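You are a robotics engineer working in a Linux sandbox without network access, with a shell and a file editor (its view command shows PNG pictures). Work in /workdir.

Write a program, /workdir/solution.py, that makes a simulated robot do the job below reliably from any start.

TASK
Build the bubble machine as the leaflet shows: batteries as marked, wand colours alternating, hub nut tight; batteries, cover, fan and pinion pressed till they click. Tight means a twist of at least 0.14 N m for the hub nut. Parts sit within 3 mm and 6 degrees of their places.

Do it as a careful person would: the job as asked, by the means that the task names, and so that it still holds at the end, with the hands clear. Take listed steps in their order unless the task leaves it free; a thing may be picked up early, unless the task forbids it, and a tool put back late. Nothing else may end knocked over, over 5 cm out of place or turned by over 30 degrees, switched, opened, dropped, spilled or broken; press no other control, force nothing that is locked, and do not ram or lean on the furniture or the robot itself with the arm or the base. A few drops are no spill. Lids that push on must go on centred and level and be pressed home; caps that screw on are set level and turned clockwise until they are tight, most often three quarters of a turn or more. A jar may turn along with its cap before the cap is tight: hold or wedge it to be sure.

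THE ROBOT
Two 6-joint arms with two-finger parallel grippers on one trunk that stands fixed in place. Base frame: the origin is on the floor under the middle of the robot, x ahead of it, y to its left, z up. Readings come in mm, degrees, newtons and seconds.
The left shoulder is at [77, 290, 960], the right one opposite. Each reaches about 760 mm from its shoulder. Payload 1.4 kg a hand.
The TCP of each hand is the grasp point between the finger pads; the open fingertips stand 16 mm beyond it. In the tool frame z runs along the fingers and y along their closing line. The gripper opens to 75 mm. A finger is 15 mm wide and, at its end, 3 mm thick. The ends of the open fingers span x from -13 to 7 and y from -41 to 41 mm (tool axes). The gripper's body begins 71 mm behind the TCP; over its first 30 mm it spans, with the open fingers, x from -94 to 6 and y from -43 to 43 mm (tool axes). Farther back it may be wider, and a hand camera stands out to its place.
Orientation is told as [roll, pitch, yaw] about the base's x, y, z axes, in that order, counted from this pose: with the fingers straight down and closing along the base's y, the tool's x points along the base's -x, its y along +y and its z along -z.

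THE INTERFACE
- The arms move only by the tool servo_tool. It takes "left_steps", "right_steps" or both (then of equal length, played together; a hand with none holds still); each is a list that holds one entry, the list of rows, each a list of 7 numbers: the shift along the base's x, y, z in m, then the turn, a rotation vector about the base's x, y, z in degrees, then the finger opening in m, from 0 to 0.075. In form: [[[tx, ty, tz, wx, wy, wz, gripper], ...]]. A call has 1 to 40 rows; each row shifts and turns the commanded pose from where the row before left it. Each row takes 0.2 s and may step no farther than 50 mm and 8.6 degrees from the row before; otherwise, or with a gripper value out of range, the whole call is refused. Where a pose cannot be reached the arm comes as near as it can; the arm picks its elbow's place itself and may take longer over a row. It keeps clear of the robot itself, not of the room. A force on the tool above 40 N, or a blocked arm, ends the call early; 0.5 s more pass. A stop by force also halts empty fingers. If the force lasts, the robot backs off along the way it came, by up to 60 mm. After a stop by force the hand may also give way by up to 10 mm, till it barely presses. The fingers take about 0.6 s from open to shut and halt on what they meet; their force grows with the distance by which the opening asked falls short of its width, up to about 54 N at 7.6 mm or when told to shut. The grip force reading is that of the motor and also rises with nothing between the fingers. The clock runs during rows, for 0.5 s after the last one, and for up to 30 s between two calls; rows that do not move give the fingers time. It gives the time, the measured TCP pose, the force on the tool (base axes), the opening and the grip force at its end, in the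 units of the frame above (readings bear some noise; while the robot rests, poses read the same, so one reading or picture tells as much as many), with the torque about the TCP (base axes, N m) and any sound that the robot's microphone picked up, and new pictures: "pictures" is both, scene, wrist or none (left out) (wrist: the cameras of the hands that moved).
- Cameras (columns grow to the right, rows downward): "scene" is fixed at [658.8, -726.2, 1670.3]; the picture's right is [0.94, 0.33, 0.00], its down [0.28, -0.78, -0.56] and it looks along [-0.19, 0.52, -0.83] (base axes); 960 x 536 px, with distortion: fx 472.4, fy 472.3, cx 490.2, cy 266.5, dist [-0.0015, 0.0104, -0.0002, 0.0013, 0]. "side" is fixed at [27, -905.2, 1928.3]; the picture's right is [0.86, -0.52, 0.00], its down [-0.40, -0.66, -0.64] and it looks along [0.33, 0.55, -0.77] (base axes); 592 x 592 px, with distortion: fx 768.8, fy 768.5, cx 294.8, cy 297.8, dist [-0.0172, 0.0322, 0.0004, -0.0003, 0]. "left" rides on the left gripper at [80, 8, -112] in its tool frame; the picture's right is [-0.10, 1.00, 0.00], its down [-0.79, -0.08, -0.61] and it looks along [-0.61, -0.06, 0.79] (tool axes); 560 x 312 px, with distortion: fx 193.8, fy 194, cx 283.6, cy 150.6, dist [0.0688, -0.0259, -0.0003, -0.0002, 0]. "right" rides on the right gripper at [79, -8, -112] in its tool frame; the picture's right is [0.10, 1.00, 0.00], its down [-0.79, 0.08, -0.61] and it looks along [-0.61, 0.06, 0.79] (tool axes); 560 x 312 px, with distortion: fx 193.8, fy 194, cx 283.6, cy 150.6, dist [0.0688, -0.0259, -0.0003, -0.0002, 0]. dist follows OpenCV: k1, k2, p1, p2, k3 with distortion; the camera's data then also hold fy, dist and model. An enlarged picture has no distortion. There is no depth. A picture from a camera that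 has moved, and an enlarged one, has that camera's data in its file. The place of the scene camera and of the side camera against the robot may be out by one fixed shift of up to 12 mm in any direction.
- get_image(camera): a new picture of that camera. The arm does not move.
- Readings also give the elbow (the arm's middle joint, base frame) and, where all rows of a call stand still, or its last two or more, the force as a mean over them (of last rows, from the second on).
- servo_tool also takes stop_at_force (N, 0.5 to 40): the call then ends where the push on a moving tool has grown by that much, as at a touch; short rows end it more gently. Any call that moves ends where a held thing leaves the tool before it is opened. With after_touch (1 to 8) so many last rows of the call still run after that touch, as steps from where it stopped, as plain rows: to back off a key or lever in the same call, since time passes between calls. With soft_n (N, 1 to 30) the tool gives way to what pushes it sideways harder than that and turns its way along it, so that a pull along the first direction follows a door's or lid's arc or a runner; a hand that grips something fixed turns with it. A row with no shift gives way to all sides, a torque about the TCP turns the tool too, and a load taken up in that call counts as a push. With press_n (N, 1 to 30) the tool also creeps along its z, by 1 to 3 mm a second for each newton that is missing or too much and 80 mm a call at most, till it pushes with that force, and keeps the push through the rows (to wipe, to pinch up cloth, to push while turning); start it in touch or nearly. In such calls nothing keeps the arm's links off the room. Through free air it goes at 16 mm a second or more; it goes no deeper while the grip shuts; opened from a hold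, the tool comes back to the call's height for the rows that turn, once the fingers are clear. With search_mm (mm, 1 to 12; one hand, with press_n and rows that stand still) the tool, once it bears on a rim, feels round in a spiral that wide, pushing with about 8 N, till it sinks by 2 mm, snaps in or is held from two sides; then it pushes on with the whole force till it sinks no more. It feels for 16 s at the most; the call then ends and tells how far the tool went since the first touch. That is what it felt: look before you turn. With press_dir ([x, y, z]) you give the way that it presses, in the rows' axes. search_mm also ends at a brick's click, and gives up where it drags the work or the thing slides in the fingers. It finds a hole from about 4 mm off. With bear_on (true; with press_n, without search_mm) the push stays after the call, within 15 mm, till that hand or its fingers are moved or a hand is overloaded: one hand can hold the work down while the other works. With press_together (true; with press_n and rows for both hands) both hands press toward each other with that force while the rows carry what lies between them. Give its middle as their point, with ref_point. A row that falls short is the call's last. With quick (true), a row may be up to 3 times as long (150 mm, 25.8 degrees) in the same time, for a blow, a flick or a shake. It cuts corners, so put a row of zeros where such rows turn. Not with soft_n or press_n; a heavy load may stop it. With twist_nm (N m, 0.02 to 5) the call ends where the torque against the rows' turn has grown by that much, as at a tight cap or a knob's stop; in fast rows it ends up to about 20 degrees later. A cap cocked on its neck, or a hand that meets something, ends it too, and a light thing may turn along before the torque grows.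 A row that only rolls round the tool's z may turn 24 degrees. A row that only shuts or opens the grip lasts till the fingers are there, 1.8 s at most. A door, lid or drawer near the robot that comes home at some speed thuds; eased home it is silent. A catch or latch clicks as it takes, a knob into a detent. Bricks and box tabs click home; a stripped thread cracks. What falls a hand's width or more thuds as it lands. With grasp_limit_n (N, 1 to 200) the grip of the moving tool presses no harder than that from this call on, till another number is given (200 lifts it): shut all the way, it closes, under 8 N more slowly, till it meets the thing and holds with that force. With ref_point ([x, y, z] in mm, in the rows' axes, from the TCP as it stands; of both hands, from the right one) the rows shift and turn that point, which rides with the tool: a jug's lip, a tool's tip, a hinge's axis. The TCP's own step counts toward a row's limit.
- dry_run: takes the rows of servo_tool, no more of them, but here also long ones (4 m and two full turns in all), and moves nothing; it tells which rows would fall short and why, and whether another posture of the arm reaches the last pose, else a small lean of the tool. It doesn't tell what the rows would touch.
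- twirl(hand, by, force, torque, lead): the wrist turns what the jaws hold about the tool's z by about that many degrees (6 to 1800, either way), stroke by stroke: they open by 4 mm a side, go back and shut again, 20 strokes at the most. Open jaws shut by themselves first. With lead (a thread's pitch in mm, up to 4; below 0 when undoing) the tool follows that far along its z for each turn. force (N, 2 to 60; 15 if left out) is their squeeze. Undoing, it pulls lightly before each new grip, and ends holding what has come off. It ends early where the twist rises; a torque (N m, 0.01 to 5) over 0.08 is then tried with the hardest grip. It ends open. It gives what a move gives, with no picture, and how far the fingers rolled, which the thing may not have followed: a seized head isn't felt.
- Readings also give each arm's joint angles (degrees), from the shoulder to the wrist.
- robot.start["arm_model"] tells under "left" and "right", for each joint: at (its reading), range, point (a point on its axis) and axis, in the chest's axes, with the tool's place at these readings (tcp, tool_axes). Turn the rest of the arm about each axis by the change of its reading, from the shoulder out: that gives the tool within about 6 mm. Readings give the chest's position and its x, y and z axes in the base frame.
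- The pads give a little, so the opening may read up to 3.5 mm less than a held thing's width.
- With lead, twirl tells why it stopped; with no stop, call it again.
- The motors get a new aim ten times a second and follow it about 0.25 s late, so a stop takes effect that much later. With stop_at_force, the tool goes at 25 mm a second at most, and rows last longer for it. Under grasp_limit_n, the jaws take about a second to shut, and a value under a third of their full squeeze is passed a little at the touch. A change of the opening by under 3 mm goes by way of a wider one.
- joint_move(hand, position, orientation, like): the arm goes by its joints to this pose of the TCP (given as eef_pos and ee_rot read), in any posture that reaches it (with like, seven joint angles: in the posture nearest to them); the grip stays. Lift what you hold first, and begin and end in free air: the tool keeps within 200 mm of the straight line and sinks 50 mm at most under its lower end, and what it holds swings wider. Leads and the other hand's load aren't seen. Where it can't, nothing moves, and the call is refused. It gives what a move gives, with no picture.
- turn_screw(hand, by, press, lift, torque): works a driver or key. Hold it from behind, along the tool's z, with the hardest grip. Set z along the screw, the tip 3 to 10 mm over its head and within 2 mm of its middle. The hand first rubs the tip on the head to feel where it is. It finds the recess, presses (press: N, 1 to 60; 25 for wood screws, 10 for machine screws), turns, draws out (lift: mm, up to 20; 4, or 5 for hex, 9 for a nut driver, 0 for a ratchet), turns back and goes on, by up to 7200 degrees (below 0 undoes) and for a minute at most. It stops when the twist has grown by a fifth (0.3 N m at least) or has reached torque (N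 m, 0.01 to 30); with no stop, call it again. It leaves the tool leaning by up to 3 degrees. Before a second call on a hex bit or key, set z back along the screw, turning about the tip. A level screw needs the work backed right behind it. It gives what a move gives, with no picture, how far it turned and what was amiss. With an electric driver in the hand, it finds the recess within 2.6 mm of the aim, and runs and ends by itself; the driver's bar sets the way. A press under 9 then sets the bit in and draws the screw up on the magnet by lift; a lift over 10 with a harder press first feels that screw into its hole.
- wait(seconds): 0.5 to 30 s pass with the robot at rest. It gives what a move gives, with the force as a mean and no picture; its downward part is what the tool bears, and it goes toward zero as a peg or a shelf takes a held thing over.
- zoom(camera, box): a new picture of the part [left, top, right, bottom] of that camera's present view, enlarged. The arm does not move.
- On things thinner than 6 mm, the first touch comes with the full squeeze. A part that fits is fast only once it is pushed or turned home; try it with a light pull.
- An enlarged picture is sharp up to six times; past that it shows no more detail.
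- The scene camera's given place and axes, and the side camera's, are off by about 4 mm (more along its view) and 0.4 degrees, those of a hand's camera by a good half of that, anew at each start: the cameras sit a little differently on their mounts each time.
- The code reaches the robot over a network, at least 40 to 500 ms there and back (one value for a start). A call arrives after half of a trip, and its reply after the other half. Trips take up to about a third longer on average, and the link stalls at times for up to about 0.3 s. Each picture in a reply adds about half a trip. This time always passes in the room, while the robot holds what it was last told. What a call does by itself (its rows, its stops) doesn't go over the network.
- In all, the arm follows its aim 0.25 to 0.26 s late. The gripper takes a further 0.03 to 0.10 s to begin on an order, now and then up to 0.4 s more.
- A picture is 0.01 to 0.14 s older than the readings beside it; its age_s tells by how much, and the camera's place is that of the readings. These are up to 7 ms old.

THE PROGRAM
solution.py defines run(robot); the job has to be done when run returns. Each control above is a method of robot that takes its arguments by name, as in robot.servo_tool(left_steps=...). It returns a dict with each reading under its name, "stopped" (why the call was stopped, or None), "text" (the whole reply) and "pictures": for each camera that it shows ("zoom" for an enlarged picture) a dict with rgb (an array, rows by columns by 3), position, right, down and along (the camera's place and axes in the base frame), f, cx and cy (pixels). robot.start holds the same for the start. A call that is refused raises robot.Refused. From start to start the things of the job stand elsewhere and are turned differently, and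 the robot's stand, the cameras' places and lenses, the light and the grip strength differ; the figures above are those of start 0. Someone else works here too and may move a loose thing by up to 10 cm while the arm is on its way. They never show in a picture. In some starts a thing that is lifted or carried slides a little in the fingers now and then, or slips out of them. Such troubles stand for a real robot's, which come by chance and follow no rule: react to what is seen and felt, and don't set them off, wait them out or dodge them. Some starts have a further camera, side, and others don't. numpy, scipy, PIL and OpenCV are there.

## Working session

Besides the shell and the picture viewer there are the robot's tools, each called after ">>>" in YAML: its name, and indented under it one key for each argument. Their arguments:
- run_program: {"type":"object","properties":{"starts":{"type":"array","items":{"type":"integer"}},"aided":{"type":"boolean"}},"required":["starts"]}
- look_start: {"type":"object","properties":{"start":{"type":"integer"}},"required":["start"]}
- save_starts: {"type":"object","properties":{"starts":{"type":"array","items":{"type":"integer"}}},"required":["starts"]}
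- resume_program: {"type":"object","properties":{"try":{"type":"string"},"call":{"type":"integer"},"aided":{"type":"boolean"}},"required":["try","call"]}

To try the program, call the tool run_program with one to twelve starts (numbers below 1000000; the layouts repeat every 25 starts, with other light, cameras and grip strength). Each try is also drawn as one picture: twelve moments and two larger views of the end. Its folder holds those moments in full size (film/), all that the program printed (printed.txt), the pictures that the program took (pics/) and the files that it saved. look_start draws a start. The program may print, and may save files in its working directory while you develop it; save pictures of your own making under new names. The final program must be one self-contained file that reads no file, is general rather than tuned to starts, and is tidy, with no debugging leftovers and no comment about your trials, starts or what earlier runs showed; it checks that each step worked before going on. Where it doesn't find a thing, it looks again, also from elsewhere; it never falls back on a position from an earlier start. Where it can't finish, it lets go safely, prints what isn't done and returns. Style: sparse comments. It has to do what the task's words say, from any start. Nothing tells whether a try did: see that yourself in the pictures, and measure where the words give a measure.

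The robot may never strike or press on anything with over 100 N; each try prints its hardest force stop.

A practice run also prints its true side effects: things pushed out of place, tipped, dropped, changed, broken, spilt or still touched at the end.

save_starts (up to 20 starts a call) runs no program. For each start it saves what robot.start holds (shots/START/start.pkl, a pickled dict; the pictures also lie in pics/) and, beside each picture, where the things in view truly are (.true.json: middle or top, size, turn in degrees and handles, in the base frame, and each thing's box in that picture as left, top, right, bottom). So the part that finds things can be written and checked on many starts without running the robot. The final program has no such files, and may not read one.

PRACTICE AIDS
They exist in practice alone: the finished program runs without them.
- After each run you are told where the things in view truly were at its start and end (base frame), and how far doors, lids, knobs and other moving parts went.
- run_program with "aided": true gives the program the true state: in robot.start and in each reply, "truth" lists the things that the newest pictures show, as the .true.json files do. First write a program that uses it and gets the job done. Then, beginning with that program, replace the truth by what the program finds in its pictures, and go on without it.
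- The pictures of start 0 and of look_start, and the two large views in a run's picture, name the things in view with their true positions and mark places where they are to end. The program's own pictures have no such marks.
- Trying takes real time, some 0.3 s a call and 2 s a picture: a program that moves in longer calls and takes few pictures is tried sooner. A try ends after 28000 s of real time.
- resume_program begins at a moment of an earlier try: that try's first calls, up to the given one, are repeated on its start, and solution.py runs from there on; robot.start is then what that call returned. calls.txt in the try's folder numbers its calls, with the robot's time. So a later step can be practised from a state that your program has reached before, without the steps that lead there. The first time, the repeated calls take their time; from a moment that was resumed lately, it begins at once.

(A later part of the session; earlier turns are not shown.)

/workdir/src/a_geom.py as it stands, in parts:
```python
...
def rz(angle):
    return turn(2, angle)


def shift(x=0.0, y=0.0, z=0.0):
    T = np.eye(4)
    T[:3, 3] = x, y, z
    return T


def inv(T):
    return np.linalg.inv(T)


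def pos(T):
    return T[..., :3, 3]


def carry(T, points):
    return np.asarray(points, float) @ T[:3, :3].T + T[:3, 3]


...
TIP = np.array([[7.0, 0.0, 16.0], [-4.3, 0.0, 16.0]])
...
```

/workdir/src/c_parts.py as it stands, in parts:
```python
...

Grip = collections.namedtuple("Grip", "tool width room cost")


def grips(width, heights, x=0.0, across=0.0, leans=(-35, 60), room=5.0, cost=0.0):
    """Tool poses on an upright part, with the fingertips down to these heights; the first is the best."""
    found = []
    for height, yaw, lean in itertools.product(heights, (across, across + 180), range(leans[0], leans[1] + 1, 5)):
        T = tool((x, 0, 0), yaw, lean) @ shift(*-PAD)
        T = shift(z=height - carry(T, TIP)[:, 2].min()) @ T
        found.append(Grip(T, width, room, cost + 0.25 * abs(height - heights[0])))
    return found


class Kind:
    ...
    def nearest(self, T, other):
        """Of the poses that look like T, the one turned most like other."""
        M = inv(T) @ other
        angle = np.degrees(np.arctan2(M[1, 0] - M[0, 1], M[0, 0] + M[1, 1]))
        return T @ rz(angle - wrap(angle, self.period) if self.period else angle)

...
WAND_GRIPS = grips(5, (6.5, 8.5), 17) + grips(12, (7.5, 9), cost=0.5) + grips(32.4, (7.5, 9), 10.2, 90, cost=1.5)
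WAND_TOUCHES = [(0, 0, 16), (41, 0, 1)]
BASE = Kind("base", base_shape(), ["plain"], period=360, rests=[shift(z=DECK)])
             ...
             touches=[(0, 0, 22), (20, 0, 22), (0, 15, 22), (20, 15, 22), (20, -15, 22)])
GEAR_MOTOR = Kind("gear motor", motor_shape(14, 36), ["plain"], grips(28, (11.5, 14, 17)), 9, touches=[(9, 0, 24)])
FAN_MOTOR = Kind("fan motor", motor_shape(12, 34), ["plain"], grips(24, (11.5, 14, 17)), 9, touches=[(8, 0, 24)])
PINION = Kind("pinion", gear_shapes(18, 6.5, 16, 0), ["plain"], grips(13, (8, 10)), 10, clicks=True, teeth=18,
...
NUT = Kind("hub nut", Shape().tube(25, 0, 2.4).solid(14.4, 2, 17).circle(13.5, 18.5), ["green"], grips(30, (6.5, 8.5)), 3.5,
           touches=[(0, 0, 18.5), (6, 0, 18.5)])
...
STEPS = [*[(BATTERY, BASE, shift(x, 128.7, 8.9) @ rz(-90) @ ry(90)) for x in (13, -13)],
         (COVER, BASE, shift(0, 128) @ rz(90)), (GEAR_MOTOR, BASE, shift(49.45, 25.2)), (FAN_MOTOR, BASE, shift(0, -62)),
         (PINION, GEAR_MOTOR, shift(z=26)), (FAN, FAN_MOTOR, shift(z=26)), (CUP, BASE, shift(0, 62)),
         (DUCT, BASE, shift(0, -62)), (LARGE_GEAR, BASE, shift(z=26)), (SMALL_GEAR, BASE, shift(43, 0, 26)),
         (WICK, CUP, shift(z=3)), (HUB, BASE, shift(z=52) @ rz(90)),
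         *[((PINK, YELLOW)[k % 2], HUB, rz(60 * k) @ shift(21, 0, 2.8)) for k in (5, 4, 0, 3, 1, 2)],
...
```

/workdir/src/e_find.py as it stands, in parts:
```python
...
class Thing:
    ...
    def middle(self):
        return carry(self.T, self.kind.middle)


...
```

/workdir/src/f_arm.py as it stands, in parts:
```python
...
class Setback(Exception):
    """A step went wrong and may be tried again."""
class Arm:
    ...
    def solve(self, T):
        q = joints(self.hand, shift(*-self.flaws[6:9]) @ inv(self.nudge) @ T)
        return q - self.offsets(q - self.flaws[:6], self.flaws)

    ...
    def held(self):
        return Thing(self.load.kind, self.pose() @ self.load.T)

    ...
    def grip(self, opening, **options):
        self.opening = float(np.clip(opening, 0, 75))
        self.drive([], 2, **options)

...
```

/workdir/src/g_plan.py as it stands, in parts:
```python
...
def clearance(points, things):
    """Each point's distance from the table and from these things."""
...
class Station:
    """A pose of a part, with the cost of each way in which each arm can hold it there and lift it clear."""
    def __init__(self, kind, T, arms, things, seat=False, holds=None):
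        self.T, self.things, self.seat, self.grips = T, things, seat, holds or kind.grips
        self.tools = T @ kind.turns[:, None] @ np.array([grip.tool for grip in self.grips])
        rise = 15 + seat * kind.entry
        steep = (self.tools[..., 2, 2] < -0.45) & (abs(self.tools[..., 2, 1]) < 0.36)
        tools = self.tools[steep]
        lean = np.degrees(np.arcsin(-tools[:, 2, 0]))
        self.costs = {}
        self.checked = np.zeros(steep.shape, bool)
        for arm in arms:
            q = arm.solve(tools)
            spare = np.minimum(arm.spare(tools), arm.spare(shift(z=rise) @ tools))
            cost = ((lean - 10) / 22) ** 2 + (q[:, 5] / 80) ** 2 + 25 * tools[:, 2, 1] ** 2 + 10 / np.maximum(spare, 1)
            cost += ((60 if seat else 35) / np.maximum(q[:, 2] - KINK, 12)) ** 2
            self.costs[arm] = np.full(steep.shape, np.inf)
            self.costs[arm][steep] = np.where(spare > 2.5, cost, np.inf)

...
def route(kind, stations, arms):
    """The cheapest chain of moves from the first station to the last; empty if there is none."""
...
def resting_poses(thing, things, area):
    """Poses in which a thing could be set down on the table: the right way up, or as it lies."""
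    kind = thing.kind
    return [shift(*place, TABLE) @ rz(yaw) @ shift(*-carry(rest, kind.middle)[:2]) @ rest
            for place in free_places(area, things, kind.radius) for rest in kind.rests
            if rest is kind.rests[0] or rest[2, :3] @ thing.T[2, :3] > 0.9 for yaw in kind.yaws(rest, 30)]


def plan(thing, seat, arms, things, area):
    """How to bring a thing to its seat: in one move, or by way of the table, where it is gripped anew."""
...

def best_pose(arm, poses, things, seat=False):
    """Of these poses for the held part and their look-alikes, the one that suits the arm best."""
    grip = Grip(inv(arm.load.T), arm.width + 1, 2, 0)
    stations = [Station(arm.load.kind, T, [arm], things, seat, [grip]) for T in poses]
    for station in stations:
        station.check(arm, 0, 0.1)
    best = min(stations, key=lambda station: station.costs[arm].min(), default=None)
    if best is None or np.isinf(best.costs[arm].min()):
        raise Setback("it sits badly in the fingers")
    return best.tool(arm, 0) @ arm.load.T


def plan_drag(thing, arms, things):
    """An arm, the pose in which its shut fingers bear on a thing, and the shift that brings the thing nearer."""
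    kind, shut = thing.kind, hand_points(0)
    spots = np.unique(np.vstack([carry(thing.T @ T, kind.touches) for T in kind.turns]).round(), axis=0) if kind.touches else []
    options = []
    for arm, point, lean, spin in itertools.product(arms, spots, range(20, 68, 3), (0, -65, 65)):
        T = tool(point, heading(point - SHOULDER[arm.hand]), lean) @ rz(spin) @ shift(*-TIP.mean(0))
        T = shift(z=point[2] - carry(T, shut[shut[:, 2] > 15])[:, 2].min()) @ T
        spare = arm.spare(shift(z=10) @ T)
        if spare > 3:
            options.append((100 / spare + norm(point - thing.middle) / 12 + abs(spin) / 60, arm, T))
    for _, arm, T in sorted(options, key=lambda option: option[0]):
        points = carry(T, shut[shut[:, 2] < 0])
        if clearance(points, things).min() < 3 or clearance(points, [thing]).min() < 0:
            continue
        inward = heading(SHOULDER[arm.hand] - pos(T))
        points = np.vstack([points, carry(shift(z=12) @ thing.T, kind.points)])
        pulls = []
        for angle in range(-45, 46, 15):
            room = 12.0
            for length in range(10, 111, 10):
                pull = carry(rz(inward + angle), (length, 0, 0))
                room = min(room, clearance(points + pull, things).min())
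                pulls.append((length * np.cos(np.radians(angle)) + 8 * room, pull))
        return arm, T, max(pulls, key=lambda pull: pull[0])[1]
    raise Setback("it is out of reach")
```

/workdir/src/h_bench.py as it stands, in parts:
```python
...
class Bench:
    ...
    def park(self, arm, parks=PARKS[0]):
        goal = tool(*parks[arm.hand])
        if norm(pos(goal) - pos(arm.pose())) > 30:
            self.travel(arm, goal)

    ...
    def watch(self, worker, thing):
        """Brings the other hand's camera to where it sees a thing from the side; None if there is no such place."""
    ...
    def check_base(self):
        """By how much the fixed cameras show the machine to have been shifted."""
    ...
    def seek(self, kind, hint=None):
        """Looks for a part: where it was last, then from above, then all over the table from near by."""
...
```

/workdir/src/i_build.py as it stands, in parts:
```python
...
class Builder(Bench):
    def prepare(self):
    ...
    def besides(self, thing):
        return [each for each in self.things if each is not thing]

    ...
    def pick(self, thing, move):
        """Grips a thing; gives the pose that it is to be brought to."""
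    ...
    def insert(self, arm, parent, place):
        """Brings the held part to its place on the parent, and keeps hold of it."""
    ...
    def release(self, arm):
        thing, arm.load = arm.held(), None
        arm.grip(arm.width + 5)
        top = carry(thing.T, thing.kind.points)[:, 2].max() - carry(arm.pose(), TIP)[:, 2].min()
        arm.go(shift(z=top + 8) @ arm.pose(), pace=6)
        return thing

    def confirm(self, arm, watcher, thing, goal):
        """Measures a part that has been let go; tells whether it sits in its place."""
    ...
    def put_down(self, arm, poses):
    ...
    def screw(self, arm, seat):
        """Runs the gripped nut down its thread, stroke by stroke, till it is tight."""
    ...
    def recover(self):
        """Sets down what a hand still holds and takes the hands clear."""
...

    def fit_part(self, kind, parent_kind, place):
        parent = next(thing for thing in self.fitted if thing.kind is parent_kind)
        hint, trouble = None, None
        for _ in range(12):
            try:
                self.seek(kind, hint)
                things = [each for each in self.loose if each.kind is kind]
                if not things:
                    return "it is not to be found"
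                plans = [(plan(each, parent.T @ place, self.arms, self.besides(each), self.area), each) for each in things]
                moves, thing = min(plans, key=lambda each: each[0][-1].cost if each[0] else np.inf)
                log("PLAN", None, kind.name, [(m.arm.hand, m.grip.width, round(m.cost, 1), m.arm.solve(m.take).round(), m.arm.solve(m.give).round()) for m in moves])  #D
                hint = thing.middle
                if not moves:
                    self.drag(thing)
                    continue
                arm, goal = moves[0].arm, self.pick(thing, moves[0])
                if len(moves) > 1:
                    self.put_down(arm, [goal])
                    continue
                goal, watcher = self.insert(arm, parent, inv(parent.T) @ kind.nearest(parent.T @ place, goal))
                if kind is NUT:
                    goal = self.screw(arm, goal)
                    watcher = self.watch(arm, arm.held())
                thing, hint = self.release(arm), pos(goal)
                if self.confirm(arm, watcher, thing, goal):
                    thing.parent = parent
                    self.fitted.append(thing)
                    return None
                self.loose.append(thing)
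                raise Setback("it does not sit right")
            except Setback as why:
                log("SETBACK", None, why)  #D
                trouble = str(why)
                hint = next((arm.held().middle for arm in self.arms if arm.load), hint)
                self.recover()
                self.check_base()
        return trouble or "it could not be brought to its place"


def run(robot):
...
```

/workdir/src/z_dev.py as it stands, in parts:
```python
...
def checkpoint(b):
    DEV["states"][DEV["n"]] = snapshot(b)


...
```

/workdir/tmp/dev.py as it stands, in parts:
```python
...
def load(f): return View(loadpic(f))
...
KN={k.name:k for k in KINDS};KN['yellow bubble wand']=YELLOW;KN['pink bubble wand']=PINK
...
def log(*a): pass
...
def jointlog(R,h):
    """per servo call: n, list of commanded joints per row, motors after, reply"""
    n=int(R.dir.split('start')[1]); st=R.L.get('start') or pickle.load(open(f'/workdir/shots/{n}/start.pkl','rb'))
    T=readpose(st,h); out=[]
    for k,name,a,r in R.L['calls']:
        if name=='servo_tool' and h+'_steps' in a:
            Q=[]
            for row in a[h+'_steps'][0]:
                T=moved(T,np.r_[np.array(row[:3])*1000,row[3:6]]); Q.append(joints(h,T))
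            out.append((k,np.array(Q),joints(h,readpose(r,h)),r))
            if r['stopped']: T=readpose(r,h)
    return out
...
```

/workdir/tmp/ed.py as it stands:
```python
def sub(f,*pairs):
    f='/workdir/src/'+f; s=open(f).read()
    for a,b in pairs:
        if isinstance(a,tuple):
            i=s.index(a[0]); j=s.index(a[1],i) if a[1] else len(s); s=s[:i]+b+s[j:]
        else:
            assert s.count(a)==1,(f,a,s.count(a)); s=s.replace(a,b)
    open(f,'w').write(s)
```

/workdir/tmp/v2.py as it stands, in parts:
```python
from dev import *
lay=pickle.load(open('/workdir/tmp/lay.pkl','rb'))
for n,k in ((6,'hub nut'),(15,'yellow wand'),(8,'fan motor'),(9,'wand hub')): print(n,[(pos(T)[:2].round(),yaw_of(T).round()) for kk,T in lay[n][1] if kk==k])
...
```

View /workdir/tmp/m.png

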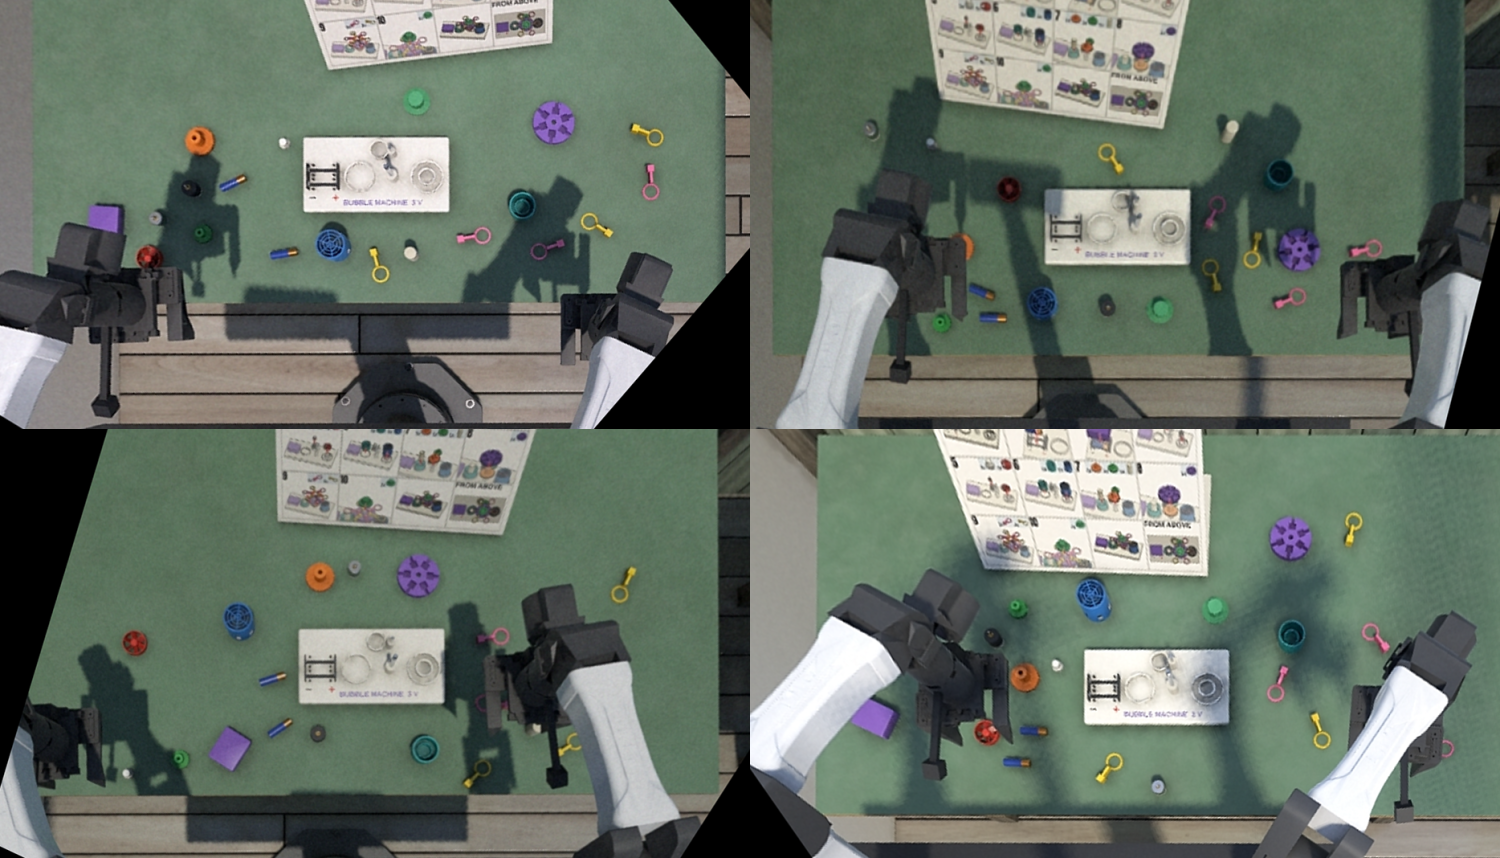

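```bash
cd /workdir; python - <<'E'
import sys; sys.path.insert(0,'tmp')
from ed import sub
sub('c_parts.py',
('"tool width room cost")','"tool width room cost firm")'),
('leans=(-35, 60), room=5.0, cost=0.0):','leans=(-35, 60), room=5.0, cost=0.0, firm=True):'),
('''    for height, yaw, lean in itertools.product(heights, (across, across + 180), range(leans[0], leans[1] + 1, 5)):
''','''    leans = [*range(leans[0], 45, 5), *np.arange(45, leans[1] + 1, 2.5)]
    for height, yaw, lean in itertools.product(heights, (across, across + 180)[:1 + (x or across or width < 13 or width > 53) // True.real], leans):
'''.replace("[:1 + (x or across or width < 13 or width > 53) // True.real]","")),
('abs(height - heights[0])))','abs(height - heights[0]), firm))'),
('grips(28, (11.5, 14, 17)), 9, touches=[(9, 0, 24)])','grips(28, (11.5, 14, 17)) + SHAFT_GRIPS, 9,\n                  touches=[(9, 0, 24)])'),
('grips(24, (11.5, 14, 17)), 9, touches=[(8, 0, 24)])','grips(24, (11.5, 14, 17)) + SHAFT_GRIPS, 9,\n                 touches=[(8, 0, 24)])'),
('WAND_TOUCHES = [','SHAFT_GRIPS = grips(4, (27.5,), cost=2, firm=False)\nWAND_TOUCHES = ['))
sub('g_plan.py',
('''        tools = self.tools[steep]
''','''        steep &= np.array([grip.firm or not seat for grip in self.grips])
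        tools = self.tools[steep]
'''),
('arm.width + 1, 2, 0)','arm.width + 1, 2, 0, True)'),
(''' @ rz(spin) @ shift(*-TIP.mean(0))
        T = shift(z=point[2] - carry(T, shut[shut[:, 2] > 15])[:, 2].min()) @ T
''',''' @ rz(spin)
        tips = carry(T, shut[shut[:, 2] > 15.9])
        T = shift(*point - tips[tips[:, 2] < tips[:, 2].min() + 0.5].mean(0)) @ T
'''),
('clearance(points, [thing]).min() < 0','clearance(points, [thing]).min() < 1'),
('def best_pose(','''def plan_fetch(thing, arms, things, area):
    """The best single move that brings a thing to a free place near the robot, if there is any."""
    here = Station(thing.kind, thing.T, arms, things)
    routes = [route(thing.kind, [here, Station(thing.kind, T, arms, things)], arms) for T in resting_poses(thing, things, area)]
    return min(sum(routes, []), key=lambda move: move.cost, default=None)


def best_pose('''))
sub('i_build.py',
('    def fit_part(','''    def hemmed_in(self):
        """The parts that will be out of reach by their turn, since the growing machine stands in the way."""
        machine, rest, found = self.fitted[:1], list(self.loose), []
        for kind, parent, place in STEPS:
            seat = next(each.T for each in machine if each.kind is parent) @ place
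            moves, thing = self.choose(rest, kind, seat, machine)
            if thing:
                rest.remove(thing)
                x, y, _ = carry(inv(machine[0].T), thing.middle)
                if x > 60 and -170 < y < 240 and (not moves or moves[0].cost > 20):
                    found.append(thing)
            machine.append(Thing(kind, seat))
        return found

    def choose(self, loose, kind, seat, machine):
        """Of the loose things of a kind, the one that is easiest to bring to a seat, and the moves for it."""
        plans = [(plan(thing, seat, self.arms, machine + [each for each in loose if each is not thing], self.area), thing)
                 for thing in loose if thing.kind is kind]
        return min(plans, key=lambda each: each[0][-1].cost if each[0] else np.inf, default=([], None))

    def fetch(self, kind):
        """Brings the farthest part of a kind round to the front."""
        thing = max((each for each in self.loose if each.kind is kind), key=lambda each: each.middle[0])
        self.hint = thing.middle
        move = plan_fetch(thing, self.arms, self.besides(thing), self.area)
        log("FETCH", None, kind.name, move and move.cost)  #D
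        if move is None:
            self.drag(thing)
            return False
        self.put_down(move.arm, [self.pick(thing, move)])
        return True

    def fit_part('''),
(('    def fit_part(self',None),'''    def fit_part(self, kind, parent_kind, place):
        """Makes the next move with a part; tells whether the part is in its place after it."""
        parent = next(thing for thing in self.fitted if thing.kind is parent_kind)
        moves, thing = self.choose(self.loose, kind, parent.T @ place, self.fitted)
        log("PLAN", None, kind.name, [(m.arm.hand, m.grip.width, round(m.cost, 1), m.arm.solve(m.take).round(), m.arm.solve(m.give).round()) for m in moves])  #D
        self.hint = thing.middle
        if not moves:
            self.drag(thing)
            return False
        arm, goal = moves[0].arm, self.pick(thing, moves[0])
        if len(moves) > 1:
            self.put_down(arm, [goal])
            return False
        goal, watcher = self.insert(arm, parent, inv(parent.T) @ kind.nearest(parent.T @ place, goal))
        if kind is NUT:
            goal = self.screw(arm, goal)
            watcher = self.watch(arm, arm.held())
        thing, self.hint = self.release(arm), pos(goal)
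        if not self.confirm(arm, watcher, thing, goal):
            self.loose.append(thing)
            raise Setback("it does not sit right")
        thing.parent = parent
        self.fitted.append(thing)
        return True

    def persist(self, action, kind, *details):
        """Repeats an action on a part till it is done, finding the part anew after a setback. Gives the last trouble."""
        self.hint, trouble = None, "it could not be brought there"
        for _ in range(12):
            try:
                self.seek(kind, self.hint)
                if all(each.kind is not kind for each in self.loose):
                    return "it is not to be found"
                if action(kind, *details):
                    return None
            except Setback as why:
                log("SETBACK", None, why)  #D
                trouble = str(why)
                self.hint = next((arm.held().middle for arm in self.arms if arm.load), self.hint)
                self.recover()
                self.check_base()
        return trouble


def run(robot):
    builder = Builder(robot)
    builder.prepare()
    for thing in builder.hemmed_in():
        checkpoint(builder)  #D
        builder.persist(builder.fetch, thing.kind)
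    for step in STEPS:
        checkpoint(builder)  #D
        trouble = builder.persist(builder.fit_part, *step)
        if trouble:
            print(f"Not done from the {step[0].name} on: {trouble}.")
            break
    for arm in builder.arms:
        builder.park(arm)
'''))
E
cat > tmp/p1.py <<'E'
from dev import *
lay=pickle.load(open('/workdir/tmp/lay.pkl','rb'))
class R: pass
for n in map(int,sys.argv[1:]):
    r=R(); r.start=pickle.load(open(f'/workdir/shots/{n}/start.pkl','rb'))
    b=Builder(r); B,items=lay[n]; B=shift(z=1)@B
    b.fitted=[Thing(BASE,B)]; b.loose=[Thing(KN[k],T) for k,T in items]
    b.area=cv2.convexHull(np.float32([t.middle[:2] for t in b.loose]))[:,0]
    out=[]; t0=time.time()
    def drag(t):
        try:
            a,T,p=plan_drag(t,b.arms,b.besides(t)); t.T=shift(*p)@t.T; out.append(f'drag {t.kind.name} {a.solve(T).round()}{p[:2].round()}'.replace('.','')); return True
        except Setback: out.append('NODRAG '+t.kind.name)
    for t in b.hemmed_in():
        for k in range(4):
            m=plan_fetch(t,b.arms,b.besides(t),b.area)
            if m: t.T=m.station.T; out.append(f'fetch {t.kind.name} w{m.grip.width} {m.cost:.0f}'); break
            if not drag(t): break
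    for kind,par,seat in STEPS:
        seat=next(t.T for t in b.fitted if t.kind is par)@seat
        for k in range(4):
            m,t=b.choose(b.loose,kind,seat,b.fitted)
            if m or not t or not drag(t): break
        if t: b.loose.remove(t)
        if t and not m: out.append('NONE '+kind.name)
        if m and (len(m)>1 or m[-1].cost>17): out.append(f"{kind.name}:{''.join(x.arm.hand[0] for x in m)}{m[-1].cost:.0f}")
        b.fitted.append(Thing(kind,seat))
    print(n,f'{time.time()-t0:.0f}s',' '.join('; '.join(out).split()))
E
cd tmp; (python p1.py 0 1 2 3 4 5 6 7 8 9 > o1.txt 2>&1 & python p1.py 10 11 12 13 14 15 16 17 18 19 > o2.txt 2>&1; wait); cat o1.txt o2.txt
```

```text
0 9s pink wand:r21
1 8s 
2 10s drag yellow wand [30 75 58 -9 -4 62][-108 -20]; fetch yellow wand w5 9
3 8s pink wand:r18
4 11s fan duct:lr12
5 14s fan:lr13; drag wand hub [-12 81 52 -18 -4 63][-105 31]
6 32s fetch pinion w13 10; NODRAG hub nut; gear motor:l29; fan motor:lr16; pinion:l20; fan:lr16; small gear:lr20; pink wand:r19; yellow wand:r19; NODRAG hub nut; NONE hub nut
7 10s pink wand:r17; hub nut:r22
8 18s fetch fan motor w4 21; wand hub:r17; yellow wand:r19
9 10s drag wand hub [-4 74 52 -2 -0 -0][-91 61]; yellow wand:rl29
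10 12s fan duct:lr13; pink wand:r20
11 11s 
12 10s fan duct:r17; drag yellow wand [-17 72 68 -19 4 -63][-107 24]
13 10s fetch yellow wand w5 13
14 9s 
15 12s fetch yellow wand w12 10
16 11s fan:l29; yellow wand:rr23
17 10s drag yellow wand [ 6 77 59 -18 -4 63][-110 -3]; yellow wand:rr21; drag yellow wand [-13 70 59 1 -0 -0][-80 75]
18 11s drag wand hub [ -8 84 46 -14 -4 63][-81 74]
19 15s drag cover [-21 77 58 -20 4 -63][-75 80]; fan motor:lr13; fan duct:lr12
```

```bash
cd /workdir; ls; wc -l src/*.py; cat mk.sh mkr.sh lg.sh; ls runs exp tmp
```

```text
exp
lg.sh
mk.sh
mkr.sh
pics
runs
shots
solution.py
src
start0
tmp
  176 src/a_geom.py
  106 src/b_shape.py
  158 src/c_parts.py
  221 src/d_vision.py
  123 src/e_find.py
  229 src/f_arm.py
  161 src/g_plan.py
  265 src/h_bench.py
  413 src/i_build.py
   99 src/z_dev.py
 1951 total
#!/bin/bash
# usage: mk.sh [experiment file]
cd /workdir; cat src/[a-z]_*.py $1 > solution.py; python -c "import solution" 
#!/bin/bash
# usage: mkr.sh experiment run checkpoint
cd /workdir; cat src/[a-z]_*.py $1 > solution.py
python - <<P >> solution.py
import pickle,base64,zlib
L=pickle.load(open('/workdir/runs/$2/log.pkl','rb'))
print("STATE=zlib.decompress(base64.b64decode(%r))"%base64.b64encode(zlib.compress(L['states'][$3])))
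print("FIRST=$3")
P
python -c "import solution"
#!/bin/bash
# lg.sh run pattern
grep -hE "$2" /workdir/runs/$1/log.txt | sed 's/ sd\[.*//; s/np.float64//g; s/array//g; s/  */ /g; s/\[ /[/g' | cut -c1-${3:-170}
exp:
base.py
e1.py
e10.py
e11.py
e12.py
e13.py
e14.py
e2.py
e3.py
e4.py
e5.py
e6.py
e7.py
e8.py
e9.py

runs:
002_start0
003_start0
004_start12
004_start18
005_start18
006_start0
006_start18
007_start0
007_start12
007_start18
007_start25
007_start37
007_start43
008_start18
009_start0
009_start12
009_start18
010_start0
010_start1
010_start11
011_start0
011_start18
012_start18
013_start0
013_start1
013_start11
014_start11
015_start11
016_start11
017_start11
018_start11

tmp:
bp.pkl
cal.pkl
cal1.py
cal2.py
cal3.py
cal4.pkl
cal4.py
cal5.py
cal6.pkl
cal6.py
cal7.py
cal8.py
col1.py
dev.py
ed.py
f1.py
f2.py
f3.py
fitbase.py
fitparts.py
g1.py
g2.pkl
g2.py
ik1.py
ik2.py
ik3.py
j1.py
j2.py
j3.py
k1.py
kin0.py
lay.pkl
lay.py
leaf.png
leaf.py
m2.png
models.py
mont.py
o1.txt
o2.py
o2.txt
o3.py
ortho.py
p1.py
rad.py
s1.py
s2.py
sheet.png
sheet.py
src_bak1
v1.py
v2.py
z5.pkl
```

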